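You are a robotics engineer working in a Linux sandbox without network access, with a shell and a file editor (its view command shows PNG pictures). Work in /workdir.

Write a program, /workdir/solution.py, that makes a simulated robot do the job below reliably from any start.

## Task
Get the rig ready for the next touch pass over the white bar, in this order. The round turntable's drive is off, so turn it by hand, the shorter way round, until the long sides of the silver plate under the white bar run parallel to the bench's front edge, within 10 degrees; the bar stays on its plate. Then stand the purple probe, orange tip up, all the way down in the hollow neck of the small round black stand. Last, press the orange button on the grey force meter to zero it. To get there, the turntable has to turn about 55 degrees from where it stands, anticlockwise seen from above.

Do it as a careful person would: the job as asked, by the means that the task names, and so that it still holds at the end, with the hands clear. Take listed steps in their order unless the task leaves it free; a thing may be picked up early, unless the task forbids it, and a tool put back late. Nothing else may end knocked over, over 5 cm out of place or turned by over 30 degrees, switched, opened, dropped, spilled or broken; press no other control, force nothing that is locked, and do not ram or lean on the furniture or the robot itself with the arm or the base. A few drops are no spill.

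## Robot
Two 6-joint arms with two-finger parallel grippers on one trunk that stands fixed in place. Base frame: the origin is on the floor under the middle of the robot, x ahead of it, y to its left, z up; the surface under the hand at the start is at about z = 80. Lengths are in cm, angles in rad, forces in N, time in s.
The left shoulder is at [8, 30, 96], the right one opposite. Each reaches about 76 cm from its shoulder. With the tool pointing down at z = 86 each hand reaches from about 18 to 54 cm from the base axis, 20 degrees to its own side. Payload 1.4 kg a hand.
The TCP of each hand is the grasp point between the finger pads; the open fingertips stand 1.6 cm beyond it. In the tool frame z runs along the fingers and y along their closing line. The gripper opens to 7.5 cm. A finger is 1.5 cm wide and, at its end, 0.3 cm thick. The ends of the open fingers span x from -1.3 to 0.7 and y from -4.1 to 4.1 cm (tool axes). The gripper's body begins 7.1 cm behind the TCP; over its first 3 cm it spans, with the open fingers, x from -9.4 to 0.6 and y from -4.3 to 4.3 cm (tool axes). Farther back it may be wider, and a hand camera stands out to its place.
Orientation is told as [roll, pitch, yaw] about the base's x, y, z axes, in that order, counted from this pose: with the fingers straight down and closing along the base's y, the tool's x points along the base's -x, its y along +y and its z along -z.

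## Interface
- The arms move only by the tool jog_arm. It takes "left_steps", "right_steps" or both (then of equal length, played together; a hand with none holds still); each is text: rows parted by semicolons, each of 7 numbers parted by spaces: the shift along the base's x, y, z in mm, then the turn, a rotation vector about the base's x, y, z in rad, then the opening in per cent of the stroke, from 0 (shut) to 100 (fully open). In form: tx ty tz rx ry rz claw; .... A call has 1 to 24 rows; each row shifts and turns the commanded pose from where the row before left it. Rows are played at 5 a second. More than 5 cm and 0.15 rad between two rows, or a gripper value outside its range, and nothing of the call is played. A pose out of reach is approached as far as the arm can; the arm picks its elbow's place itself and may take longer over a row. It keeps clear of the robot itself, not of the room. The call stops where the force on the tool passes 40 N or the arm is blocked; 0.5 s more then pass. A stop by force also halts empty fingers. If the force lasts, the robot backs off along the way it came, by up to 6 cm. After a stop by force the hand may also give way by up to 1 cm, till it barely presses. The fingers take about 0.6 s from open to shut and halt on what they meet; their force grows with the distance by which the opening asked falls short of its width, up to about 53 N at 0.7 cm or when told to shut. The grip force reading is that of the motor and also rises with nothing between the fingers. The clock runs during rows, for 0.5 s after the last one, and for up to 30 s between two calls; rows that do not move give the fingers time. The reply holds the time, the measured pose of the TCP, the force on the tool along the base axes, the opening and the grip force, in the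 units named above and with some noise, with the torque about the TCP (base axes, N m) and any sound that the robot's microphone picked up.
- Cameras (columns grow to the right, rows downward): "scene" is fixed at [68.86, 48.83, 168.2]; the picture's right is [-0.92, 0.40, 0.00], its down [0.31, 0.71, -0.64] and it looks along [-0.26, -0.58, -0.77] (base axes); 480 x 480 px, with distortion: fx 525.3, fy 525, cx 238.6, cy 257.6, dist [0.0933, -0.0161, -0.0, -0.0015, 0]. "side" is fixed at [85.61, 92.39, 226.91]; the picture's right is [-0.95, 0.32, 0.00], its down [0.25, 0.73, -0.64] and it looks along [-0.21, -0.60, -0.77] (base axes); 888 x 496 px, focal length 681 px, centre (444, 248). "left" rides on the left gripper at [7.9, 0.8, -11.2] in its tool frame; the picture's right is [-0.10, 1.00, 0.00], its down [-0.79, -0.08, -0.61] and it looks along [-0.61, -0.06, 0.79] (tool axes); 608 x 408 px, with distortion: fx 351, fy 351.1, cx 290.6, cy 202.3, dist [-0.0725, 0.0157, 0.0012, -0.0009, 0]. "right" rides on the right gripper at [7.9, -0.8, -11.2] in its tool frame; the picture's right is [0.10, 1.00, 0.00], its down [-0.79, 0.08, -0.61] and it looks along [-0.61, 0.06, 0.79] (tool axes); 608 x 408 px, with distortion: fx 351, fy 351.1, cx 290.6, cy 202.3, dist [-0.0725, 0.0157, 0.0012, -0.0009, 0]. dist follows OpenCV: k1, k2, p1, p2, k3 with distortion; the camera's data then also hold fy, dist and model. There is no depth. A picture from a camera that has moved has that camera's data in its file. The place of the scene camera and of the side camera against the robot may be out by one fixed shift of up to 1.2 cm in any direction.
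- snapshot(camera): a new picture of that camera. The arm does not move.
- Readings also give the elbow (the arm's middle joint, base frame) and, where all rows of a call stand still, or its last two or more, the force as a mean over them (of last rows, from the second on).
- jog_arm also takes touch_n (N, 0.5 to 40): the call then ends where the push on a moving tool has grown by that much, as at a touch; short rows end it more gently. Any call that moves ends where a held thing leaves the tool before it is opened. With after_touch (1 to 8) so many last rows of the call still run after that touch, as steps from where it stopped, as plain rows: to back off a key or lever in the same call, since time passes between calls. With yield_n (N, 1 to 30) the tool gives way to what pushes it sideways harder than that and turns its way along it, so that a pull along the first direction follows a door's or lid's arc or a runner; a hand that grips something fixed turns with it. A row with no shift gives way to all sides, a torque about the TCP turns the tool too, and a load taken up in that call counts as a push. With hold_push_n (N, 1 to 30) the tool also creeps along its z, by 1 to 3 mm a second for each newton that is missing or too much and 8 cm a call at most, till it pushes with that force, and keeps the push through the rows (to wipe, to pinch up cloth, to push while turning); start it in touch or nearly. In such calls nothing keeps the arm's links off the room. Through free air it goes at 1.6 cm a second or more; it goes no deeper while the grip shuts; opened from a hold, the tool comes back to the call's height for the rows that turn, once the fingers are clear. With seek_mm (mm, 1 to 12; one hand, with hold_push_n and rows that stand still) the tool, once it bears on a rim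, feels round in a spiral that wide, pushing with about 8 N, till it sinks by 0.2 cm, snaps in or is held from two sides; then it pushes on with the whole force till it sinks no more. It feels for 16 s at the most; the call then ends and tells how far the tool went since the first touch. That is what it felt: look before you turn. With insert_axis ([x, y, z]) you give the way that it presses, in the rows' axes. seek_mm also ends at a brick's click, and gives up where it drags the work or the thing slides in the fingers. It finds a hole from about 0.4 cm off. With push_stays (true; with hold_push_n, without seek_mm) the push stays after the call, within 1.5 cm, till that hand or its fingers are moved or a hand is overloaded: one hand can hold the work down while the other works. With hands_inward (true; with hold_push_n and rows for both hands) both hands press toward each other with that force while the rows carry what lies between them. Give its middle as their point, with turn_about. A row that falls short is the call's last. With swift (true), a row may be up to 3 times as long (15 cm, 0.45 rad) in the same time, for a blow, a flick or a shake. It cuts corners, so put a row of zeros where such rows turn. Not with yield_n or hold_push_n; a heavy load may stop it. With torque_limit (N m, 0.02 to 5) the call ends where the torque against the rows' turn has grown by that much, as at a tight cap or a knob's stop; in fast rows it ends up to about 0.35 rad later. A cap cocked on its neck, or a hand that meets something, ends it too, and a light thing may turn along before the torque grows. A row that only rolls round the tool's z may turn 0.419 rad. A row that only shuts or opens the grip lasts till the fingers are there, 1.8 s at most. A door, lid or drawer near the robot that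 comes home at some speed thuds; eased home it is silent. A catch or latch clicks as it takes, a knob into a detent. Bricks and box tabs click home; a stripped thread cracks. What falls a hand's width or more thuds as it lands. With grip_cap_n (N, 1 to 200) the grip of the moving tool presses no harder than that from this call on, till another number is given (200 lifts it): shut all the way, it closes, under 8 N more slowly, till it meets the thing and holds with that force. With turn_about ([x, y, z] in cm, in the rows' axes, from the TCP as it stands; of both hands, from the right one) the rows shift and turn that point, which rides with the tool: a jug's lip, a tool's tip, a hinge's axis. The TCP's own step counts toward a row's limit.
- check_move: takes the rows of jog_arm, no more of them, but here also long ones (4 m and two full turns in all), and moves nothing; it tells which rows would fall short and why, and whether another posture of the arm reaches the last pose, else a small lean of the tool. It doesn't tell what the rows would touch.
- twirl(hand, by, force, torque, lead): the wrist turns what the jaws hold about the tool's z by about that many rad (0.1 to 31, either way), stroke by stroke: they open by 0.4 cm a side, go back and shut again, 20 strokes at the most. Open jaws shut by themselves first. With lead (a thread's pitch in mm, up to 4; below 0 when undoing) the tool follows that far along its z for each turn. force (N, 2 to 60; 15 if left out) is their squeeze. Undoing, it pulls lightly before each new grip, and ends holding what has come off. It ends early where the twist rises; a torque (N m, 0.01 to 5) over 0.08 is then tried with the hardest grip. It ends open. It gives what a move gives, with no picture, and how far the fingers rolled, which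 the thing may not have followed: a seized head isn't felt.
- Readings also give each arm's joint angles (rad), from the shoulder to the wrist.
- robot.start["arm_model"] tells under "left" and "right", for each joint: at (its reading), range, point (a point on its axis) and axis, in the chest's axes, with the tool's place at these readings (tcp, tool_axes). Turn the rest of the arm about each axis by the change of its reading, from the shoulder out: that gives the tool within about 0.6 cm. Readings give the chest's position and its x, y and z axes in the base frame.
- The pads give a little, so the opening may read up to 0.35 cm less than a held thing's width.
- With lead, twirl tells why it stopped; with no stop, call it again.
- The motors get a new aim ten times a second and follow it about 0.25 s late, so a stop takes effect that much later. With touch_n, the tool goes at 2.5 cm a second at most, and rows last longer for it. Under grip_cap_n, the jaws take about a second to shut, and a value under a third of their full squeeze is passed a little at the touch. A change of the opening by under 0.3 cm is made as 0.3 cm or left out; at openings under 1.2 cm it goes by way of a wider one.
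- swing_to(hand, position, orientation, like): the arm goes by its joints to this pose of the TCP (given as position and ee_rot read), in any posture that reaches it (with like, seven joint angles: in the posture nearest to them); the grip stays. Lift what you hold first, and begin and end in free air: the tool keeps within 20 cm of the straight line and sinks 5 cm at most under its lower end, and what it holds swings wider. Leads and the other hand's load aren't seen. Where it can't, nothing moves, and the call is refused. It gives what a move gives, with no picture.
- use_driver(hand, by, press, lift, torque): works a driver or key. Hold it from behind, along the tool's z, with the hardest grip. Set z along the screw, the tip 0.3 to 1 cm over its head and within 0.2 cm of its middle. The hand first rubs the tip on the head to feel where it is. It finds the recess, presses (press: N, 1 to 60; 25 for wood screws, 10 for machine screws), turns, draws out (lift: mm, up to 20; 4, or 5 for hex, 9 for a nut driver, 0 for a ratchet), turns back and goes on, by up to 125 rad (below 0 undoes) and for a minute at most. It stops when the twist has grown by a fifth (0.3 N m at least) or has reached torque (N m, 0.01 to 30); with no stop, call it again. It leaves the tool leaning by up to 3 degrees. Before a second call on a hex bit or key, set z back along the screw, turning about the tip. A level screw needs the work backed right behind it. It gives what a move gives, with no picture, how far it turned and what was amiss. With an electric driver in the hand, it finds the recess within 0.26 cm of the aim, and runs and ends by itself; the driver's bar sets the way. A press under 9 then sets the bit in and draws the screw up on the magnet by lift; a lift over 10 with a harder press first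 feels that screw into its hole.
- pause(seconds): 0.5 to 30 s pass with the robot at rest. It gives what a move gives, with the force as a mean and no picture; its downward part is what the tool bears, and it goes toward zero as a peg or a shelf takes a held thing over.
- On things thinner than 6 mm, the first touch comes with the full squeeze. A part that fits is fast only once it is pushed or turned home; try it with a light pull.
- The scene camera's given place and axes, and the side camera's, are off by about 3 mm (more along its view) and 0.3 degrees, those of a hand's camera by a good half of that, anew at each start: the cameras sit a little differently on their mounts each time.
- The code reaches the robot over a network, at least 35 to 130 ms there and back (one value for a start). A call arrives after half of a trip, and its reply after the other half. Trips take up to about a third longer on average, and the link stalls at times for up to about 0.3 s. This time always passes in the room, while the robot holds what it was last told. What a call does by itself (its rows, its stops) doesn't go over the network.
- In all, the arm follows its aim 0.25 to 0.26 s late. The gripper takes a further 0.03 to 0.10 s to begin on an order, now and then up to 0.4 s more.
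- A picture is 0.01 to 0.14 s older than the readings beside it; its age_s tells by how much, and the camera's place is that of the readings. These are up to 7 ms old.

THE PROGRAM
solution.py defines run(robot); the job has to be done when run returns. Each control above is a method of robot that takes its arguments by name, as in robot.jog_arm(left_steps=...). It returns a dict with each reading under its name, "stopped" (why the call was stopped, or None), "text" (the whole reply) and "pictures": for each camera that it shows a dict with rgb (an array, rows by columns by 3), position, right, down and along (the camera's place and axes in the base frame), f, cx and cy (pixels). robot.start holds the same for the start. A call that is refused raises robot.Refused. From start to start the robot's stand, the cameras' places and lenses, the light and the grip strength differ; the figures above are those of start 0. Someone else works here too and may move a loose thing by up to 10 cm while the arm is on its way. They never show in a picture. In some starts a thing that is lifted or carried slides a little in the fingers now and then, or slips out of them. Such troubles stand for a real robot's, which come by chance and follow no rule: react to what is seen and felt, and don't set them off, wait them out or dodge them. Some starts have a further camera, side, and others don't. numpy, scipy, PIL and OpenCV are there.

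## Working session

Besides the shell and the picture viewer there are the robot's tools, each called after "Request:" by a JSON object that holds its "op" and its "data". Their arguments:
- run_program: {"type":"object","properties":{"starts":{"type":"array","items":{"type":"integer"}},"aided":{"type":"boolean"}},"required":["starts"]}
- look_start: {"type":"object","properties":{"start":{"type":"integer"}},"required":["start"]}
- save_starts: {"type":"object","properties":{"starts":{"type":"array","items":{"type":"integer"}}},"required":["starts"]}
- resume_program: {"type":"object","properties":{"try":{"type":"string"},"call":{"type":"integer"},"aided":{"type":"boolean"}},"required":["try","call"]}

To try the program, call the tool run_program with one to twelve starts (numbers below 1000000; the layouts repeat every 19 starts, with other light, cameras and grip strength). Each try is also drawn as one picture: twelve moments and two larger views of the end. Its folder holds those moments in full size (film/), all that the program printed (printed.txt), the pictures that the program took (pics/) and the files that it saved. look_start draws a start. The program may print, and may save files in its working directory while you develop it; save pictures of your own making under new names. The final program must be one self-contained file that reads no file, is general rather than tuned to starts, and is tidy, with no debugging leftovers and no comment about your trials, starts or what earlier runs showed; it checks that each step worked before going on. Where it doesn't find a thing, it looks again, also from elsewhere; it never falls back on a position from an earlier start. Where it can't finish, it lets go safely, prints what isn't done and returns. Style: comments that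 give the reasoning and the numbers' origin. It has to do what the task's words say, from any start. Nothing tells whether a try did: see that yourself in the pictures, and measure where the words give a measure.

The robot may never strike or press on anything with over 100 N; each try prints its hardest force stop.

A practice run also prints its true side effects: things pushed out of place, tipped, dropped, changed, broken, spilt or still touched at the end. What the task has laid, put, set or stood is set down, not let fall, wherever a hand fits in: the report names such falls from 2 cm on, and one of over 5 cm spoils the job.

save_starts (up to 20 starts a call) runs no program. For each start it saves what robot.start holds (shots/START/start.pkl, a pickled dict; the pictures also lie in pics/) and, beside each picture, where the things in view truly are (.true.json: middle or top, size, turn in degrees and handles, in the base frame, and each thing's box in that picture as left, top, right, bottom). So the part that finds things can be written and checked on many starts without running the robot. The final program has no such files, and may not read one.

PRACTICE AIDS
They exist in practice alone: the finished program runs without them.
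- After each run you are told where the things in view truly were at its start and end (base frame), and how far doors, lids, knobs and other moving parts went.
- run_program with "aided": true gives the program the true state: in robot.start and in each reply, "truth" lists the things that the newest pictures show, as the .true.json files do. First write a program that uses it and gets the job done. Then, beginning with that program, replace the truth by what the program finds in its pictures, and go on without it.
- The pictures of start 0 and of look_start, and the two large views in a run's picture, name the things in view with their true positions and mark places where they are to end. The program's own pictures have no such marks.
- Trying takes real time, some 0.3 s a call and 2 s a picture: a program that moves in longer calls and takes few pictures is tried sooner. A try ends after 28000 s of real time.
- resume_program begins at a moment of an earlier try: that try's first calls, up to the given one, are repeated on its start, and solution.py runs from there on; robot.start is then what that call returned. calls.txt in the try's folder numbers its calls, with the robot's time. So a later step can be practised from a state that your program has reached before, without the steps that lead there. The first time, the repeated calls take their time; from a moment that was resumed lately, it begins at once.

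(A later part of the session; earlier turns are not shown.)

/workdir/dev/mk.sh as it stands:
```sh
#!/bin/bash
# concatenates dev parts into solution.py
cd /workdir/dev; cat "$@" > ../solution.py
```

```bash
    for ease, bearing, lookout, low in sorted(options, key=lambda option: -option[0]):
        if ease < 0 or room.clearance(arm, arm.joints(shifted(low, 6 * Z)), BENCH, 1.6, alone=True) > 1:
            return ease, bearing, lookout
    return -1, None, None


def plan_grasp(room, probe):
    """A grip that goes straight on to the stand, else one that lays the probe better first."""
    grips = [(arm, held_pose(rad(lean)), 0.004 * abs(lean - 35)) for arm in room.arms for lean in (28, 35, 42)]
    limits = [min(plan_insertion(room, arm, held)[0], 0.35) for arm, held, _ in grips]

    def direct(pose):
        return max(((min(pick_ease(room, arm, held, pose), limit) - cost, Grasp(arm, held, None))
                    for (arm, held, cost), limit in zip(grips, limits)), key=lambda option: option[0])

    ease, grasp = direct(probe)
    if ease > EASY:
        return grasp
    if max(limits) <= EASY:
        raise Failed("the stand is out of reach")
    targets = [(lay, direct(lay)[0]) for lay in lays(room)]
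    options = []
    for arm, lean, sense, grip in itertools.product(room.arms, (5, 20, 35, 50), (1, -1), (GRIP_POINT, 4.0)):
        held = held_pose(rad(lean), sense, grip)
        ease = pick_ease(room, arm, held, probe)
        for lay, gain in targets if ease > EASY else ():
            both = min(ease, pick_ease(room, arm, held, lay))
            if both > EASY:
                # Easy now and easy afterward, gripped near the middle and carried a short way.
                worth = min(both, 0.25) + gain + 0.05 * grip - 0.003 * length(lay.at - probe.at)
                options.append((worth, Grasp(arm, held, lay)))
    if not options:
        raise Failed("the probe is out of reach")
    return max(options, key=lambda option: option[0])[1]


def pick_up(room):
    """Takes the probe; returns the grasp that holds it."""
    probe = None
    for _ in range(6):
        probe = probe or room.locate("probe", find_lying_probe, bench_spots(room), 28, LYING)
        arm, held, _ = grasp = plan_grasp(room, probe)
        room.travel(arm, backed(grip_pose(held, probe), HOVER))
        arm.grip(OPENING)
        before, probe = probe, room.hand_look(arm, find_lying_probe, LYING)
        # Someone may have moved it meanwhile; the cameras themselves differ by up to 3 cm.
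        if probe is None or length(probe.at - before.at) > 3.5 or probe.axes[:, 2] @ before.axes[:, 2] < 0.96:
            continue
        arm.settle(backed(grip_pose(held, probe), CLOSE), 0.5, 2)
        before, probe = probe, room.hand_look(arm, find_lying_probe, LYING)
        if probe is not None and length(probe.at - before.at) < 2:
            arm.settle(shifted(grip_pose(held, probe), 1.5 * Z), 0.3, 3)
            arm.lower(grip_pose(held, probe), 0.5, 0.4, 0.5)
            arm.relax(0.5)
            arm.grip(0)
            if 1.1 < arm.width < 1.9:  # the probe is 1.5 cm thick
                arm.held = held
                arm.rise(4)
                return grasp
            arm.grip(OPENING)
        arm.rise(8)
        probe = None
    raise Failed("the probe could not be gripped")


def lay_down(room, arm, lay=None):
    """Set the held probe down on the bench, by default where that is easiest, and let go."""
    def comfort(lay):
        pose = hand_for(arm.held, lay)
        return min(arm.ease(pose, shifted(pose, 8 * Z)), 0.3) - 0.1 * lay.axes[0, 2]  # best with its tip to the robot

    goal = hand_for(arm.held, lay or max(lays(room), key=comfort))
    room.travel(arm, shifted(goal, 7 * Z))
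    arm.settle(shifted(goal, 3 * Z), 0.6, 2)
    arm.lower(goal, 0.7, 3, 0.5)
    arm.relax(0.5)
    arm.held = None
    arm.grip(OPENING)
    arm.rise(8)


def approach_stand(room, arm):
    """Bring the probe beside the stand and see it from there. Returns the hand's bearing, or None."""
    room.hand_view(arm)  # for how the probe really sits
    for _ in range(5):
        ease, bearing, lookout = plan_insertion(room, arm, arm.held)
        # With under 4.5 cm standing out of the fingers, it would have to drop into the neck.
        if ease < 0.02 or length(arm.held.at - FINGERTIP) < 4.5:
            return None
        room.travel(arm, lookout)
        seen = room.hand_look(arm, find_stand)
        # Where someone has moved the stand, the plan is made anew.
        still = seen is not None and length(flat(seen.at - room.stand.at)) < 3.5
        room.stand = seen or room.locate("stand", find_stand, bench_spots(room), 28)
        if still:
            return bearing
    raise Failed("the holding hand does not see the stand")


def insert(room, arm, bearing):
    """Lower the probe into the neck and let go. Tells whether it went in."""
    def over(height):
        return over_mouth(room.stand, arm.held, bearing, height)

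    def depth():
        return room.stand.at[2] + STAND_TOP - compose(arm.pose, arm.held).at[2]

    # The neck is only 0.25 cm wider than the probe all round, so look again on the way down.
    for height in (3.0, 1.2):
        arm.settle(over(height), 0.25, 4)
        seen = find_mouth(room.hand_view(arm), room.stand)
        if seen is None:
            arm.rise(4 - height)
            return False
        room.stand = seen
    if not arm.lower(over(0), 1.0, 0.8, 0.3, exact=0.1):
        arm.lower(over(WELL_FLOOR - STAND_TOP), 1.0, 1.5, 0.7)
    # Stuck higher up, it would fall more than 1.5 cm or topple.
    if depth() < STAND_TOP - WELL_FLOOR - 1.5:
        arm.rise(depth() + 4)
        return False
    arm.relax(0.7)
    arm.held, room.probe_stands = None, True
    arm.grip(OPENING + 0.5)
    arm.shift(-5.5 * toward(bearing) + 1.5 * Z)
    arm.rise(3)
    return True


def probe_is_home(room, arm):
    """Whether some camera shows it seated: the hand's, a fixed one, or the hand's from farther back."""
    def seated(view):
        return find_seated_probe(view, room.stand)

    room.probe_stands = True  # it may be, so keep clear of it
    room.probe_stands = bool(seated(room.hand_view(arm)) or room.fixed_look(seated)
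                             or room.face(arm, room.stand.at + 7 * Z, 32) and seated(room.hand_view(arm)))
    return room.probe_stands


def stand_probe(room):
    trouble = "the probe would not go into the stand"
    for _ in range(8):
        room.stand = room.locate("stand", find_stand, bench_spots(room), 28)
        bearing = None
        try:
            arm, _, lay = pick_up(room)
            for _ in range(0 if lay else 4):
                bearing = approach_stand(room, arm)
                if bearing is None or insert(room, arm, bearing):
                    break
            if arm.held is not None:
                lay_down(room, arm, lay)
                continue
        except Slipped as slip:
            trouble = str(slip)
            if bearing is None:
                continue
            # It was lost over the neck, so it may have dropped in: open, and back off as from a standing probe.
            arm.grip(OPENING + 0.5)
            arm.shift(-5.5 * toward(bearing) + 1.5 * Z)
        if probe_is_home(room, arm):
            return
    raise Failed(trouble)


E
cat > src/p9_run.py <<'E'
# ---------------------------------------------------------------- step 3: the meter

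def plan_press(room, button):
    """The arm and the steepest axes that reach the button, the hand clear of the standing probe."""
    options = []
    for arm, lean, skew in itertools.product(room.arms, rad(np.arange(35, 66, 5)), span(rad(31), rad(15))):
        axes = tool_axes(heading(button.at - arm.base) + skew, lean)
        pose = placed(axes, FINGERTIP, button.at)
        ease = arm.ease(shifted(pose, -2 * Z), shifted(pose, 7 * Z), backed(pose, HOVER))
        if ease > 0.02 and room.clearance(arm, arm.joints(shifted(pose, 5 * Z)), BENCH, 0, alone=True) > 1.5:
            options.append((min(ease, 0.35) - 0.5 * lean - 0.1 * abs(skew), arm, axes))
    if not options:
        raise Failed("the orange button is out of reach")
    return max(options, key=lambda option: option[0])[1:]


def zero_meter(room):
    spots = [flat(room.table.at) + np.array([-14, y, BUTTON_TOP]) for y in (-30, -42, -20, 30)]  # beside the turntable
    for _ in range(4):
        button = room.locate("orange button", find_button, spots, 26)
        arm, axes = plan_press(room, button)
        room.travel(arm, backed(placed(axes, FINGERTIP, button.at), HOVER))
        arm.grip(0)
        # Its neighbours are 4.4 cm away: press only what the hand has seen from close by.
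        button = room.hand_look(arm, lambda view: find_button_near(view, button))
        if button is None:
            continue
        arm.settle(backed(placed(axes, FINGERTIP, button.at), CLOSE), 0.5, 2)
        button = room.hand_look(arm, lambda view: find_button_near(view, button))
        clicks = room.link.clicks
        if button is not None:
            goal = placed(axes, FINGERTIP, button.at)
            arm.settle(shifted(goal, 1.5 * Z), 0.25, 3)
            arm.lower(goal, 1.8, 2.5, 0.5)  # 1.8 cm behind is about 6 N, twice what the button's spring takes
        arm.rise(7)
        if room.link.clicks > clicks:
            return
    raise Failed("the orange button did not click")


# ---------------------------------------------------------------- the job

def run(robot):
    room = Room(robot)
    steps = [("turn the turntable", turn_table), ("stand the probe", stand_probe), ("zero the meter", zero_meter)]
    for index, (_, step) in enumerate(steps):
        try:
            step(room)
        except (Failed, robot.Refused) as reason:
            # The steps have to come in order, so the later ones stay undone too.
            print(f"Not done: {', '.join(name for name, _ in steps[index:])} ({reason}).")
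            break
    else:
        print("Done: plate parallel to the front edge, probe in its stand, meter zeroed.")
    for arm in room.arms:
        try:
            if arm.held is not None:
                lay_down(room, arm)
            room.park(arm)
        except (Failed, robot.Refused) as reason:
            print(f"The {arm.name} hand could not be drawn back ({reason}).")
E
python - <<'E'
def sub(f,a,b):
    s=open(f).read(); assert s.count(a)==1,(f,a,s.count(a)); open(f,'w').write(s.replace(a,b))
sub('src/p1_base.py','''def grid(*ticks):''','''def hand_for(held, thing):
    """The pose of a hand that has what it holds at the given pose."""
    axes = thing.axes @ held.axes.T
    return Pose(thing.at - axes @ held.at, axes)


def grid(*ticks):''')
sub('src/p2_shapes.py','''GREY, CREAM''','''UPRIGHT, LYING = [0, 1], [2]  # which of a thing's own axes are level
GREY, CREAM''')
sub('src/p3_view.py','''class View:
    """One picture and its camera."""

    def __init__(self, picture, on_hand=False):
        self.on_hand = on_hand
        self.eye = np.array(picture["position"], float)
        u, _, vt = np.linalg.svd(np.column_stack([picture[k] for k in ("right", "down", "along")]))
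        self.axes = u @ vt  # the given axes are rounded, so square them up
''','''def camera_pose(picture):
    u, _, vt = np.linalg.svd(np.column_stack([picture[k] for k in ("right", "down", "along")]))
    return Pose(np.array(picture["position"], float), u @ vt)  # the given axes are rounded, so square them up


class View:
    """One picture and its camera."""

    def __init__(self, picture, camera, on_hand):
        self.eye, self.axes = camera
        self.on_hand = on_hand
''')
E
cat > src/harness.py <<'E'


# ======== DEV HARNESS ========
import pickle as _pk, time as _tm, traceback as _tb, sys as _sys
np.set_printoptions(precision=2, suppress=True, linewidth=200)
_LOG = open('log.txt', 'w'); _S = dict(n=0, truth=None, fits=[], room=None, t=0)
def _say(*a): print(*a, file=_LOG, flush=True)
def _tr(where):
    t = {x['name']: x for x in (_S['truth'] or [])}; o = ''
    if 'turntable' in t and 'drag' in where: o += ' ang %.1f' % t['turntable']['now']
    if 'drag' not in where and 'zero' not in where:
        if 'touch probe' in t and 'rubber tip' in t:
            c = np.array(t['touch probe']['centre']); d = unit(np.array(t['rubber tip']['centre']) - c); o += ' butt %s tilt %s dir %.0f' % (c - 6.4 * d, t['touch probe']['tilt'], np.degrees(heading(d)))
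        if 'probe stand' in t: o += ' st %s' % t['probe stand']['centre'][:2]
    if 'tare button' in t and t['tare button']['now'] > .01: o += ' BTN %.2f' % t['tare button']['now']
    return o
_note = Link.note
def _note2(self, reading): self.reading = reading; _S['truth'] = reading.get('truth'); _note(self, reading)
Link.note = _note2
_jog = Link.jog
def _jog2(self, hand, rows):
    r = _jog(self, hand, rows); d = self.reading; _S['n'] += 1
    tot = np.sum([[float(v) for v in x.split()] for x in rows], 0)
    st = [f.name for f in _tb.extract_stack()[:-1] if f.name not in ('play', 'glide', 'line', 'shift', '_jog2', '<genexpr>', 'swing')][-2:]
    arm = _S['room'].arms[hand == 'right']
    _say('%3d t%.0f %s %-20s n%-2d d%s -> %s w%.1f%s%s%s' % (_S['n'], d['t'], hand[0], '.'.join(st), len(rows), tot[:3] / 10, arm.pose.at, d[hand + '_width'], _tr('.'.join(st)), ' HEARD ' + str(d['heard']) if 'heard' in d else '', ' STOP ' + r if r else ''))
    return r
Link.jog = _jog2
_picture = Link.picture
def _picture2(self, camera):
    new = camera not in self.pictures; p = _picture(self, camera); _S['n'] += new
    if 'tag' not in p:
        p['tag'] = '%03d_%s' % (_S['n'], camera); _pk.dump(dict(pic=p, cam=camera, read={k: x for k, x in self.reading.items() if k not in ('pictures', 'text')}), open('s%s.pkl' % p['tag'], 'wb'))
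    return p
Link.picture = _picture2
_vinit = View.__init__
def _vinit2(self, picture, camera, on_hand): _vinit(self, picture, camera, on_hand); self.tag = picture.get('tag')
View.__init__ = _vinit2
_rinit = Room.__init__
def _rinit2(self, robot): _S['room'] = self; _rinit(self, robot)
Room.__init__ = _rinit2
_learn = Arm.learn
def _learn2(self, thing, level):
    r = _learn(self, thing, level); _say('    learn %s off %s -> %s' % (self.name[0], np.degrees(self.offsets[3:]).round(1), r.at)); return r
Arm.learn = _learn2
_fit = View.fit
def _fit2(self, shape, guess, slack, reach):
    m = _fit(self, shape, guess, slack, reach); _S['fits'].append((shape.__name__, m)); return m
View.fit = _fit2
_ALL = []
def _wrap(name):
    f = globals()[name]
    def g(view, *a):
        _S['fits'] = []; t = _tm.time(); r = f(view, *a); last = _S['fits'][-1][0] if _S['fits'] else None
        fits = sorted([x for x in _S['fits'] if x[0] == last], key=lambda x: -x[1].hits); other = max([x[1] for x in _S['fits'] if x[0] != last], key=lambda m: m.hits, default=None)
        d = r if not isinstance(r, Pose) else '%s z%s x%.1f' % (r.at, r.axes[:, 2], np.degrees(heading(r.axes[:, 0])))
        _say('    %s %s: %s [%s]%s %.1fs' % (name, view.tag, d, ' '.join('%d/%d' % (m.hits, m.seen) for _, m in fits[:2]), ' stand %s %d/%d' % (other.pose.at, other.hits, other.seen) if other else '', _tm.time() - t))
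        _ALL.append(dict(name=name, tag=view.tag, cam=(view.eye, view.axes), args=[tuple(x) for x in a], clear=np.packbits(view.clear), ok=r is not None, best=(fits[0][0], tuple(fits[0][1].pose), fits[0][1][1:]) if fits else None)); _pk.dump(_ALL, open('fits.pkl', 'wb'))
        return r
    globals()[name] = g
for _n in [n for n in list(globals()) if n.startswith('find_')]: _wrap(_n)
E
python - <<'E'
s=open('/workdir/dev/L.py').read()
s=s.replace("v=View(s['pic'],s['cam'] in('left','right'))","v=View(s['pic'],Pose(*f['cam']) if 'cam' in f else camera_pose(s['pic']),s['cam'] in('left','right'))")
s+='''def mkview(p,hand=False): return View(p,camera_pose(p),hand)
'''
open('/workdir/dev/L.py','w').write(s)
E
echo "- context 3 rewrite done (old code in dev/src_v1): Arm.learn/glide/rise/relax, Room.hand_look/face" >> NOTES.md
src/mk.sh harness.py; cat dev/u5.py | head -40
```

```text
1400 ../solution.py
from L import *
for i in range(19):
    s,T=start(i); print(i,[None if (e:=find_front_edge(View(s['pictures'][n]))) is None else round(float(deg(e)),1) for n in ('scene','side')],end='; ')
class R: start=start(0)[0]
for off in ([0,0],[-5,10],[0,5],[-5,5]):
    room=Room(R); o=np.array([*off,0.]); room.table=Pose(np.array([80,0,91.])+o,about(2,rad(35))); room.stand=Pose(np.array([50,-10,80.])+o,np.eye(3))
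    t=time.time(); arm,axes,st=plan_drag(room,rad(55)); print('\n',off,arm.name,deg(st),deg(heading(axes[:,2])),deg(np.arccos(-axes[2,2])),time.time()-t)
    v=room.vantage(arm,room.table.at+2*Z,32); print(v.at,deg(np.arccos(-v.axes[2,2])))
    for psi in (180,0,300):
        t=time.time(); g=plan_grasp(room,Pose(np.array([43,10,80.8])+o-7*toward(rad(psi)),axes_along(toward(rad(psi)),Z))); print(psi,g.arm.name,g.held.axes[:,2],g.lay and (g.lay.at,g.lay.axes[:,2]),plan_insertion(room,g.arm,g.held)[:2],time.time()-t)
    room.probe_stands=True; arm,axes=plan_press(room,Pose(np.array([67.5,-31.3,85.6])+o,np.eye(3))); print(arm.name,deg(heading(axes[:,2])),deg(np.arccos(-axes[2,2])))
```

```bash
cd /workdir; ls src dev; wc -l src/*.py; cat src/mk.sh
```

```text
dev:
L.py
base.py
cam.py
e1.py
e2.py
e3.py
e4.py
e5.py
fit.py
lib0.py
mk.sh
mont.py
show.py
src_v1
t1.py
t2.py
t3.py
t4.py
t5.py
t6.py
u1.py
u2.py
u3.py
u4.py
u5.py
u6.py
u7.py
u8.py

src:
harness.py
mk.sh
p1_base.py
p2_shapes.py
p3_view.py
p4_find.py
p5_arm.py
p6_room.py
p7_turn.py
p8_probe.py
p9_run.py
x
   61 src/harness.py
  102 src/p1_base.py
  140 src/p2_shapes.py
  151 src/p3_view.py
  166 src/p4_find.py
  207 src/p5_arm.py
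  186 src/p6_room.py
   98 src/p7_turn.py
  228 src/p8_probe.py
   61 src/p9_run.py
 1400 total
#!/bin/bash
# mk.sh [dev|extra files]: builds solution.py; with arguments those files are appended (development only)
cd /workdir/src; cat p[0-9]*.py "$@" > ../solution.py; python -m py_compile ../solution.py && rm -rf ../__pycache__ && wc -l ../solution.py
```

```bash
cd /workdir; cat src/p1_base.py src/p2_shapes.py src/p3_view.py
```

```text
"""Ready the touch rig: turn the turntable, stand the probe, zero the meter.

Things are found by fitting their outlines to a picture. The fixed cameras give
the rough places; the hand that does the work then looks for itself, because its
readings are some degrees off but its camera and its fingers err together.
Lengths are in cm and angles in rad, in the robot's base frame.
"""
import itertools
from collections import namedtuple

import cv2
import numpy as np
from scipy.ndimage import map_coordinates, maximum_filter
from scipy.spatial.transform import Rotation

X, Y, Z = np.eye(3)
rad = np.radians
Pose = namedtuple("Pose", "at axes")


class Failed(Exception):
    """A step that cannot be finished; the text says why."""


# ---------------------------------------------------------------- geometry

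def length(v):
    return np.linalg.norm(v, axis=-1)


def unit(v):
    return v / (length(v)[..., None] + 1e-12)


def flat(v):
    return v * (X + Y)


def turn(vector):
    return Rotation.from_rotvec(vector).as_matrix()


def about(axis, angle):
    """The rotation about one of the base's axes, given by its index."""
    c, s = np.cos(angle), np.sin(angle)
    i, j = (axis + 1) % 3, (axis + 2) % 3
    matrix = np.eye(3)
    matrix[i, i], matrix[i, j], matrix[j, i], matrix[j, j] = c, -s, s, c
    return matrix


def turn_between(a, b):
    """The rotation vector that takes axes a to axes b."""
    return Rotation.from_matrix(b @ a.T).as_rotvec()


def heading(v):
    return np.arctan2(v[..., 1], v[..., 0])


def toward(angle):
    return np.stack([np.cos(angle), np.sin(angle), np.zeros_like(angle)], -1)


def wrap(angle, period=2 * np.pi):
    return (angle + period / 2) % period - period / 2


def axes_along(z, x):
    """Axes with the given z, and their x as near to the given one as may be."""
    y = unit(np.cross(z, x))
    return np.column_stack([np.cross(y, unit(z)), y, unit(z)])


def shifted(pose, by):
    return Pose(pose.at + by, pose.axes)


def compose(frame, pose):
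    """A pose given in a frame, told in that frame's parent."""
    return Pose(frame.at + frame.axes @ pose.at, frame.axes @ pose.axes)


def relative(frame, pose):
    """A pose told in a frame's own axes."""
    return Pose((pose.at - frame.at) @ frame.axes, frame.axes.T @ pose.axes)


def hand_for(held, thing):
    """The pose of a hand that has what it holds at the given pose."""
    axes = thing.axes @ held.axes.T
    return Pose(thing.at - axes @ held.at, axes)


def grid(*ticks):
    return np.stack(np.meshgrid(*ticks, indexing="ij"), -1).astype(float)


def span(half, step):
    return np.arange(-int(half / step), int(half / step) + 1) * step


# ---------------------------------------------------------------- the things
# Sizes of the rig's parts, from outlines fitted to close pictures.

BENCH = 80.0  # height of the bench top, as the task gives it
DISC_TOP, DISC_RADIUS = BENCH + 11.0, 10.4
PLATE_HALF = (6.0, 3.35)  # half length and half width of the plate and the bar's slab
PLATE_SHIFT = 2.2  # the plate lies this far to one side of the disc's middle
PLATE_LOW, SLAB_TOP, RIDGE_TOP = 2.5, 4.1, 5.95  # over the disc
RIDGE_HALF = (5.2, 0.7)
PROBE_LENGTH, PROBE_RADIUS = 14.0, 0.8
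PURPLE_END, TIP_START = 9.25, 11.95  # from the probe's butt
BODY_RADIUS, TIP_RADIUS = 0.71, 0.77  # as they look: colours fade just inside the true edge
# Gripped here it hangs nearly balanced, and the fingers stay 1 cm over the stand's neck.
GRIP_POINT = 7.3
STAND_RADIUS, BRIM_TOP, NECK_FOOT = 3.4, 0.95, 1.4
NECK_RADIUS, MOUTH_RADIUS, STAND_TOP, WELL_FLOOR = 1.32, 0.93, 5.5, 0.8
BUTTON_TOP, BUTTON_RADIUS, BUTTON_HEIGHT = BENCH + 5.6, 0.85, 0.5

UPRIGHT, LYING = [0, 1], [2]  # which of a thing's own axes are level
GREY, CREAM, PURPLE, ORANGE = range(4)  # layers of a picture


class Outline:
    """The edges of a thing as seen from `eye`, all in the thing's own frame.

    Each edge point has a normal, square to the line of sight, a picture layer
    and a sign: 1 where the layer rises outward, -1 where it falls, 0 for either.
    """

    def __init__(self, eye):
        self.eye = eye
        self.parts = []

    def add(self, points, tangent, outward, layer, sign):
        normals = unit(np.cross(tangent, points - self.eye))
        normals *= np.where(np.sum(normals * outward, -1, keepdims=True) < 0, -1, 1)
        self.parts.append((points, normals, np.full(len(points), layer), np.full(len(points), sign)))

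    def arc(self, z, radius, first, last, count, layer, sign):
        """Part of a circle round the z axis; 0 degrees faces the eye."""
        out = toward(heading(self.eye) + rad(np.linspace(first, last, count)))
        self.add(radius * out + z * Z, np.cross(Z, out), out, layer, sign)

    def flanks(self, low, high, radius, count, layer, sign):
        """The two lines where the sight grazes a cylinder round the z axis."""
        graze = np.arccos(radius / max(length(flat(self.eye)), radius))
        for side in (1, -1):
            out = toward(heading(self.eye) + side * graze)
            self.add(radius * out + np.linspace(low, high, count)[:, None] * Z, Z, out, layer, sign)

    def end(self, z, facing, radius, count, layer, sign):
        """The half of a cylinder's end that stands against the background."""
        middle = 180 if (self.eye[2] - z) * facing > 0 else 0
        self.arc(z, radius, middle - 70, middle + 70, count, layer, sign)

    def dome(self, z, radius, count, layer, sign):
        sight = unit(self.eye - z * Z)
        across = unit(np.cross(sight, Z))
        angle = rad(np.linspace(-80, 80, count))[:, None]
        out = np.cross(across, sight) * np.cos(angle) + across * np.sin(angle)
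        self.add(z * Z + radius * out, np.cross(sight, out), out, layer, sign)

    def block(self, box, neighbour, layer, sign):
        """A box's silhouette, without the parts that overlap a neighbouring box."""
        middle, half = box
        for axis, a, b in itertools.product(range(3), (1, -1), (1, -1)):
            along, first, second = np.roll(np.eye(3), -axis, 0) * [[1], [a], [b]]
            edge = middle + (first + second) * half
            if ((self.eye - edge) @ first > 0) != ((self.eye - edge) @ second > 0):
                count = int(np.ceil(1.6 * half[axis]))
                points = edge + ((np.arange(count) * 2 + 1) / count - 1)[:, None] * along * half
                points = points[~pierces(points, self.eye - points, neighbour)]
                self.add(points, along, first + second, layer, sign)

    def arrays(self):
        return [np.concatenate(part) for part in zip(*self.parts)]


def pierces(points, directions, box):
    """Whether the endless lines through the points pass through a box."""
    middle, half = box
    cuts = [(middle + side * (half + 0.02) - points) / (directions + 1e-9) for side in (1, -1)]
    return np.minimum(*cuts).max(-1) < np.maximum(*cuts).min(-1)


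def table_shape(eye):
    """Origin in the middle of the disc's top, x along the plate, y to the bare half."""
    shape = Outline(eye)
    slab, ridge = ((np.array([0, -PLATE_SHIFT, (low + top) / 2]), np.array([*half, (top - low) / 2]))
                   for half, low, top in ((PLATE_HALF, PLATE_LOW, SLAB_TOP), (RIDGE_HALF, SLAB_TOP, RIDGE_TOP)))
    shape.block(slab, ridge, CREAM, -1)
    shape.block(ridge, slab, CREAM, -1)
    # The ridge's shaded flank still shows where glare turns the disc as white as the bar.
    near = Y if eye[1] > -PLATE_SHIFT else -Y
    crest = ridge[0] + (np.linspace(-0.85, 0.85, 8)[:, None] * X + near + Z) * ridge[1]
    shape.add(crest, X, near, GREY, 0)
    shape.arc(0, DISC_RADIUS, -120, 120, 30, GREY, 0)
    return shape.arrays()


def stand_shape(eye):
    """Origin in the middle of the foot. Walls are darker than what lies around them."""
    shape = Outline(eye)
    # Close up, often just a strip of it shows between the fingers: sample it densely.
    n = 18 if length(eye) < 45 else 6
    shape.arc(0, STAND_RADIUS, -65, 65, 2 * n, GREY, 1)
    shape.arc(BRIM_TOP, STAND_RADIUS, -65, 65, 2 * n, GREY, -1)
    shape.arc(BRIM_TOP, STAND_RADIUS, 85, 140, n, GREY, 0)
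    shape.arc(BRIM_TOP, STAND_RADIUS, -140, -85, n, GREY, 0)
    shape.arc(NECK_FOOT, NECK_RADIUS, -70, 70, n, GREY, 1)
    shape.flanks(NECK_FOOT + 0.3, STAND_TOP - 0.6, NECK_RADIUS, n, GREY, 1)
    shape.arc(STAND_TOP, MOUTH_RADIUS, -170, 170, 3 * n, GREY, 1)
    return shape.arrays()


def probe_shape(eye, sunk=0):
    """Origin in the butt, z toward the orange tip; the first `sunk` cm are hidden."""
    shape = Outline(eye)
    shape.flanks(sunk + 0.4, PURPLE_END - 0.3, BODY_RADIUS, 14, PURPLE, -1)
    if not sunk:
        shape.end(0, -1, BODY_RADIUS, 9, PURPLE, -1)
    shape.end(TIP_START, -1, TIP_RADIUS, 7, ORANGE, -1)
    shape.flanks(TIP_START + 0.2, PROBE_LENGTH - TIP_RADIUS, TIP_RADIUS, 4, ORANGE, -1)
    shape.dome(PROBE_LENGTH - TIP_RADIUS, TIP_RADIUS, 9, ORANGE, -1)
    return shape.arrays()


def seated_probe_shape(eye):
    return probe_shape(eye, sunk=STAND_TOP - WELL_FLOOR)


def button_shape(eye):
    """Origin in the middle of the button's top."""
    shape = Outline(eye)
    shape.end(0, 1, BUTTON_RADIUS, 12, ORANGE, -1)
    shape.end(-BUTTON_HEIGHT, -1, BUTTON_RADIUS, 12, ORANGE, -1)
    shape.flanks(-0.8 * BUTTON_HEIGHT, -0.2 * BUTTON_HEIGHT, BUTTON_RADIUS, 3, ORANGE, -1)
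    return shape.arrays()


# ---------------------------------------------------------------- pictures

Match = namedtuple("Match", "pose hits seen total")  # edge points found, in view, in all


def camera_pose(picture):
    u, _, vt = np.linalg.svd(np.column_stack([picture[k] for k in ("right", "down", "along")]))
    return Pose(np.array(picture["position"], float), u @ vt)  # the given axes are rounded, so square them up


class View:
    """One picture and its camera."""

    def __init__(self, picture, camera, on_hand):
        self.eye, self.axes = camera
        self.on_hand = on_hand
        self.focal = np.array([picture["f"], picture.get("fy", picture["f"])], float)
        self.centre = np.array([picture["cx"], picture["cy"]], float)
        self.dist = np.array(picture.get("dist", np.zeros(5)), float)
        self.rgb = cv2.GaussianBlur(np.asarray(picture["rgb"], np.float32), (0, 0), 0.7)
        r, g, b = np.moveaxis(self.rgb, -1, 0)
        # Logarithms give edges in the shade as much weight as bright ones.
        grey = 60 * np.log((r + g + b) / 3 + 8)
        purple = 120 * np.log(((r + b) / 2 + 20) / (g + 20))
        self.layers = np.stack([grey, grey + 0.6 * (r - b), purple, r - b])
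        self.clear = np.zeros(r.shape, np.uint8)
        self.clear[3:-3, 3:-3] = 1

    def hide(self, points):
        """Leave out what lies behind the hull of these points."""
        cv2.fillConvexPoly(self.clear, cv2.convexHull(np.round(self.project(points)).astype(np.int32)), 0)

    def project(self, points):
        local = (points - self.eye) @ self.axes
        depth = np.maximum(local[..., 2], 1e-3)
        # Far outside the picture the lens model means nothing, so hold it there.
        x, y = (np.clip(local[..., i] / depth, -1.6, 1.6) for i in (0, 1))
        k1, k2, p1, p2, k3 = self.dist
        r2 = x * x + y * y
        gain = 1 + r2 * (k1 + r2 * (k2 + r2 * k3))
        bent = np.stack([x * gain + 2 * p1 * x * y + p2 * (r2 + 2 * x * x),
                         y * gain + 2 * p2 * x * y + p1 * (r2 + 2 * y * y)], -1)
        return bent * self.focal + self.centre

    def ray(self, pixels):
        matrix = np.vstack([np.column_stack([np.diag(self.focal), self.centre]), Z])
        plain = cv2.undistortPoints(np.reshape(pixels, (-1, 1, 2)).astype(float), matrix, self.dist)
        rays = np.column_stack([plain[:, 0], np.ones(len(plain))]) @ self.axes.T
        return unit(rays).reshape(np.shape(pixels)[:-1] + (3,))

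    def at_height(self, pixels, z):
        rays = self.ray(pixels)
        return self.eye + rays * ((z - self.eye[2]) / np.minimum(rays[..., 2:], -1e-3))

    def shows(self, points):
        u, v = np.moveaxis(np.round(self.project(points)).astype(int), -1, 0)
        rows, columns = self.clear.shape
        return self.clear[np.clip(v, 0, rows - 1), np.clip(u, 0, columns - 1)] > 0

    def sample(self, points, layers):
        u, v = np.moveaxis(self.project(points), -1, 0)
        return map_coordinates(self.layers, [layers + 0 * u, v, u], order=1, mode="nearest")

    def edges(self, shape, pose):
        """A shape's outline in the base frame; the normals are one pixel long."""
        points, normals, layers, signs = shape((self.eye - pose.at) @ pose.axes)
        points = pose.at + points @ pose.axes.T
        pixel = np.maximum((points - self.eye) @ self.axes[:, 2:], 1) / self.focal[0]
        return points, normals @ pose.axes.T * pixel, layers, signs

    def pixel(self, at):
        """The size in cm of a pixel at that place."""
        return length(at - self.eye) / self.focal[0]

    def sweep(self, shape, places, axes, reach, enough):
        """How well a shape fits at each place: 1 where each edge steps by `enough`.

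        The picture is read `reach` cm to either side of each edge.
        """
        scores = np.zeros(places.shape[:-1])
        if not scores.size:
            return scores
        # An outline hardly changes within a few degrees of view, so share it.
        cell = 0.25 * length(places - self.eye).min()
        cells = np.round(places / cell) @ [1e4, 1e2, 1]
        for index in np.unique(cells):
            group = places[cells == index]
            anchor = group.mean(0)
            edges = self.edges(shape, Pose(anchor, axes))
            points, normals, layers, signs = (part[::len(part) // 100 + 1] for part in edges)
            points = points + (group - anchor)[:, None]
            normals = normals * max(1.3, reach / self.pixel(anchor))
            step = self.sample(points + normals, layers) - self.sample(points - normals, layers)
            # An edge of either sign also answers to grain, so it starts from below zero.
            vote = np.where(signs == 0, np.abs(step) / enough - 0.3, step * signs / enough)
            scores[cells == index] = np.mean(np.clip(vote, -1, 1) * self.shows(points), -1)
        return scores

    def fit(self, shape, guess, slack, reach):
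        """Pull a shape's outline onto the picture's edges.

        `slack` says how far the guess may be out, along and about the base's
        axes. Edges are sought within `reach` cm at first, then ever nearer.
        """
        pose, stiffness = guess, np.asarray(slack, float) ** -2
        for width in np.geomspace(np.clip(reach / self.pixel(guess.at), 3, 20), 2.5, 7):
            points, normals, layers, signs = self.edges(shape, pose)
            offset, strength = self.nearest_edges(points, normals, layers, signs, width)
            seen = self.shows(points)
            trust = np.clip((strength - 3) / 6, 0, 1) * seen  # grain makes steps of about 3
            slope = normals / np.sum(normals ** 2, -1, keepdims=True)
            slope = np.column_stack([slope, np.cross(points - pose.at, slope)])
            pull = stiffness * np.r_[guess.at - pose.at, turn_between(pose.axes, guess.axes)]
            move = np.zeros(6)
            for scale in np.maximum(width / np.arange(1, 6), 0.6):
                weight = trust / (1 + ((offset - slope @ move) / scale) ** 2) ** 2 / max(0.7, width / 4) ** 2
                move = np.linalg.solve(slope.T @ (weight[:, None] * slope) + np.diag(stiffness),
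                                       slope.T @ (weight * offset) + pull)
            pose = Pose(pose.at + move[:3], turn(move[3:]) @ pose.axes)
        hits = (trust > 0.3) & (np.abs(offset - slope @ move) < 1)
        return Match(pose, hits.sum(), seen.sum(), len(seen))

    def nearest_edges(self, points, normals, layers, signs, width):
        """Offset in pixels and height of the best step along each normal."""
        ticks = span(width + 1, 0.5)
        along = np.cross(unit(points - self.eye), normals)
        line = points[:, None] + ticks[:, None] * normals[:, None]
        profile = np.mean([self.sample(line + k * along[:, None], layers[:, None]) for k in (-1.5, 0, 1.5)], 0)
        step, ticks = profile[:, 4:] - profile[:, :-4], ticks[2:-2]
        step = np.where(signs[:, None] == 0, np.abs(step), step * signs[:, None])
        best = np.argmax(step * (1 - 0.4 * (ticks / width) ** 2), 1)
        inner = np.clip(best, 1, len(ticks) - 2)
        a, b, c = (step[np.arange(len(step)), inner + k] for k in (-1, 0, 1))
        between = np.clip(0.5 * (a - c) / np.minimum(a - 2 * b + c, -1e-6), -1, 1)
        return ticks[inner] + 0.5 * between, np.where(best == inner, b, 0)

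    def patches(self, hue_from, hue_to, saturation):
        """The pixel sets of one colour, largest first; hues are in degrees."""
        hue, sat, value = np.moveaxis(cv2.cvtColor(self.rgb, cv2.COLOR_RGB2HSV), -1, 0)
        mask = (hue > hue_from) & (hue < hue_to) & (sat > saturation) & (sat * value > 18) & (self.clear > 0)
        count, labels, stats, _ = cv2.connectedComponentsWithStats(mask.astype(np.uint8))
        order = sorted(range(1, count), key=lambda i: -stats[i, cv2.CC_STAT_AREA])
        return [np.argwhere(labels == i)[:, ::-1] for i in order[:25] if stats[i, cv2.CC_STAT_AREA] >= 6]


def peaks(scores, count):
    """Indices of the highest local maxima."""
    tops = np.argwhere(scores == maximum_filter(scores, 5))
    return [tuple(i) for i in tops[np.argsort(-scores[tuple(tops.T)])[:count]]]
```

```bash
cd /workdir; cat src/p4_find.py
```

```text
# ---------------------------------------------------------------- finding things
# Each finder gives a pose, or None where too little of the outline is there.

HAND_SLACK = [1.5, 1.5, 1.5, rad(4), rad(4), rad(4)]  # a hand camera is 2 to 6 degrees off
FIXED_SLACK = [1.5, 1.5, 0.5, rad(0.3), rad(0.3), rad(10)]  # a fixed one only 0.3 degrees


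def best_fit(view, shape, guesses, reach, share, slack=None):
    """The best of the fitted guesses, if that share of its edges in view is found."""
    slack = slack or (HAND_SLACK if view.on_hand else FIXED_SLACK)
    matches = [view.fit(shape, guess, slack, reach) for guess in guesses]
    sound = [m for m in matches if m.hits >= share * max(m.seen, 0.6 * m.total)]
    return max(sound, key=lambda m: m.hits).pose if sound else None


def likely_poses(view, shape, places, axes, count, reach, enough):
    """The few places of a grid where the shape fits best, as guesses to fit from."""
    scores = view.sweep(shape, places, axes, reach, enough)
    return [Pose(places[i], axes) for i in peaks(scores, count)]


def heights(view):
    """A hand camera's tilt error makes things seem up to 3 cm high or low."""
    return span(3, 1.5) if view.on_hand else np.zeros(1)


def find_table(view):
    guesses = []
    angles = np.arange(0, 2 * np.pi, rad(10))
    for height in DISC_TOP + heights(view):
        slabs = grid(np.arange(45, 100), np.arange(-45, 45), [height])[:, :, 0]
        # The bar's slab is white, so try only the bright places.
        grey = view.sample(slabs + SLAB_TOP * Z, GREY) * view.shows(slabs + SLAB_TOP * Z)
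        bright = (maximum_filter(grey, 3) > grey.max() - 25) & (grey > 0)
        scores = np.zeros(bright.shape + angles.shape)
        for i, angle in enumerate(angles):
            axes = about(2, angle)
            middles = slabs[bright] + PLATE_SHIFT * axes[:, 1]
            scores[bright, i] = view.sweep(table_shape, middles, axes, 0.6, 25)
        guesses += [Pose(slabs[i, j] + PLATE_SHIFT * toward(angles[k] + np.pi / 2), about(2, angles[k]))
                    for i, j, k in peaks(scores, 6)]
    return best_fit(view, table_shape, guesses, 1.0, 0.62)


def find_turned_table(view, table):
    """For a fixed camera, once the disc has been turned about its known middle."""
    places = table.at + grid(span(1.6, 0.8), span(1.6, 0.8), [0])[:, :, 0]
    axes = [about(2, heading(table.axes[:, 0]) + angle) for angle in span(rad(81), rad(5))]
    scores = np.stack([view.sweep(table_shape, places, a, 0.5, 25) for a in axes], -1)
    guesses = [Pose(places[i, j], axes[k]) for i, j, k in peaks(scores, 3)]
    return best_fit(view, table_shape, guesses, 0.8, 0.62)


def find_table_near(view, table):
    """For a hand camera: 10 degrees of error shift the table by 8 cm, but hardly turn it."""
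    across = axes_along(table.at - view.eye, Z)
    places = table.at + grid(span(8, 0.5), span(8, 0.5), span(3, 1.5)) @ across.T
    return best_fit(view, table_shape, likely_poses(view, table_shape, places, table.axes, 5, 0.3, 25), 1.0, 0.62)


def find_front_edge(view):
    """The heading of the bench's front edge: a long line with lighter floor before it."""
    angles = np.pi / 2 + span(rad(25), rad(0.5))
    along, across = toward(angles)[:, None, None], toward(angles - np.pi / 2)[:, None, None]
    points = (np.arange(18, 45, 0.4)[:, None] * X + BENCH * Z)[:, None] + span(55, 2)[:, None] * along
    step = view.sample(points - 0.5 * across, GREY) - view.sample(points + 0.5 * across, GREY)
    votes = np.sum(np.clip(step / 20, -1, 1) * view.shows(points), -1).max(1)
    return angles[np.argmax(votes)] if votes.max() > 15 else None  # 15 votes are 30 cm of edge


def find_stand(view):
    guesses = []
    for height in BENCH + heights(view):
        places = grid(np.arange(25, 75, 0.35), np.arange(-55, 55, 0.35), [height])[:, :, 0]
        # A hand is only asked about what lies within half a metre of it.
        tried = view.shows(places + STAND_TOP * Z) & (length(places - view.eye) < (50 if view.on_hand else np.inf))
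        scores = np.zeros(tried.shape)
        scores[tried] = view.sweep(stand_shape, places[tried], np.eye(3), 0.22, 14)
        guesses += [Pose(places[i], np.eye(3)) for i in peaks(scores, 3 if view.on_hand else 6)]
    # From afar the outline has fewer points, and chance alone finds half of them.
    return best_fit(view, stand_shape, guesses, 0.5, 0.5 if view.on_hand else 0.68)


def find_mouth(view, stand):
    """The stand through the gap between the fingers, where only its place is in doubt."""
    places = stand.at + grid(span(1.0, 0.1), span(1.0, 0.1), [0])[:, :, 0]
    slack = [0.5, 0.5, 0.2, rad(0.5), rad(0.5), rad(0.5)]
    matches = [view.fit(stand_shape, guess, slack, 0.2)
               for guess in likely_poses(view, stand_shape, places, stand.axes, 3, 0.1, 14)]
    best = max(matches, key=lambda m: m.hits)
    return best.pose if best.hits >= max(0.45 * best.seen, 18) else None


def orange_patches(view):
    return view.patches(8, 40, 0.5)


def find_lying_probe(view):
    """A purple patch and an orange one, a probe's length apart, give the guesses."""
    guesses = []
    for level in BENCH + PROBE_RADIUS + heights(view):
        tips = [view.at_height(patch.mean(0), level) for patch in orange_patches(view)]
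        for patch in view.patches(255, 325, 0.3)[:3]:
            body = view.at_height(patch, level).mean(0)
            for tip in tips:
                if 4 < length(tip - body) < 14:
                    along = unit(tip - body)
                    guesses.append(Pose(tip - along * (PROBE_LENGTH + TIP_START) / 2, axes_along(along, Z)))
    return best_fit(view, probe_shape, guesses, 0.8, 0.55)


def find_held_probe(view, hand, held):
    """Its pose in the tool frame; between flat pads it can only slide or swing in their plane."""
    slack = [1, 1, 1, 0.1, 0.1, 0.1]
    probe = best_fit(view, probe_shape, [compose(hand, held)], 0.3, 0.75, slack)
    if probe is None:
        grip = held.at + length(held.at) * held.axes[:, 2]
        slides = grid(span(1, 0.25), [0], span(3.5, 0.25))[:, 0] @ (hand.axes @ held.axes).T
        guesses = []
        for angle in span(rad(41), rad(5)):
            axes = about(1, angle) @ held.axes
            start = compose(hand, Pose(grip - length(held.at) * axes[:, 2], axes))
            # Seen end-on the outline shrinks to a ring, which any orange blob would fit.
            if abs(unit(view.eye - start.at) @ start.axes[:, 2]) < np.cos(rad(8)):
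                guesses += likely_poses(view, probe_shape, start.at + slides, start.axes, 1, 0.15, 20)
        probe = best_fit(view, probe_shape, guesses, 0.3, 0.55, slack)
    if probe is None:
        return None
    probe = relative(hand, probe)
    return Pose(probe.at, axes_along(probe.axes[:, 2], held.axes[:, 0]))


def find_seated_probe(view, stand):
    """The probe upright on the floor of the neck; the stand is sought within 3 cm of its last place."""
    places = stand.at + grid(span(3, 0.25), span(3, 0.25), [0])[:, :, 0]
    # The probe hides the mouth and part of the foot, so half of the outline will do.
    stand = best_fit(view, stand_shape, likely_poses(view, stand_shape, places, stand.axes, 3, 0.22, 14), 0.5, 0.45)
    if stand is None:
        return None
    places = stand.at + grid(span(0.3, 0.3), span(0.3, 0.3), np.arange(WELL_FLOOR, STAND_TOP, 0.3)) @ stand.axes.T
    guesses = likely_poses(view, seated_probe_shape, places, stand.axes, 2, 0.2, 20)
    probe = best_fit(view, seated_probe_shape, guesses, 0.4, 0.55, [0.3, 0.3, 1.5, rad(3), rad(3), rad(3)])
    return probe if probe and relative(stand, probe).at[2] < WELL_FLOOR + 1.0 else None


def find_button(view):
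    """Of the orange things, the button is the round one with a teal button 4.4 cm from it."""
    guesses = []
    marks = [view.at_height(patch.mean(0), BUTTON_TOP) for patch in view.patches(160, 200, 0.3)]
    for patch, height in itertools.product(orange_patches(view), BUTTON_TOP + heights(view)):
        if any(2.5 < length(view.at_height(patch.mean(0), BUTTON_TOP) - mark) < 6.5 for mark in marks):
            middle = view.at_height(patch.mean(0), height - BUTTON_HEIGHT / 2)
            guesses.append(Pose(middle + BUTTON_HEIGHT / 2 * Z, np.eye(3)))
    return best_fit(view, button_shape, guesses, 0.4, 0.55)


def find_button_near(view, button):
    """Close up the teal button may be out of the picture; the size gives the distance."""
    guesses = []
    for patch in orange_patches(view):
        middle = view.eye + view.ray(patch.mean(0)) * length(button.at - view.eye)
        if length(middle - button.at) < 8:  # 10 degrees of error at the wrist
            guesses.append(Pose(middle + BUTTON_HEIGHT / 2 * Z, np.eye(3)))
    return best_fit(view, button_shape, guesses, 0.4, 0.7)
```

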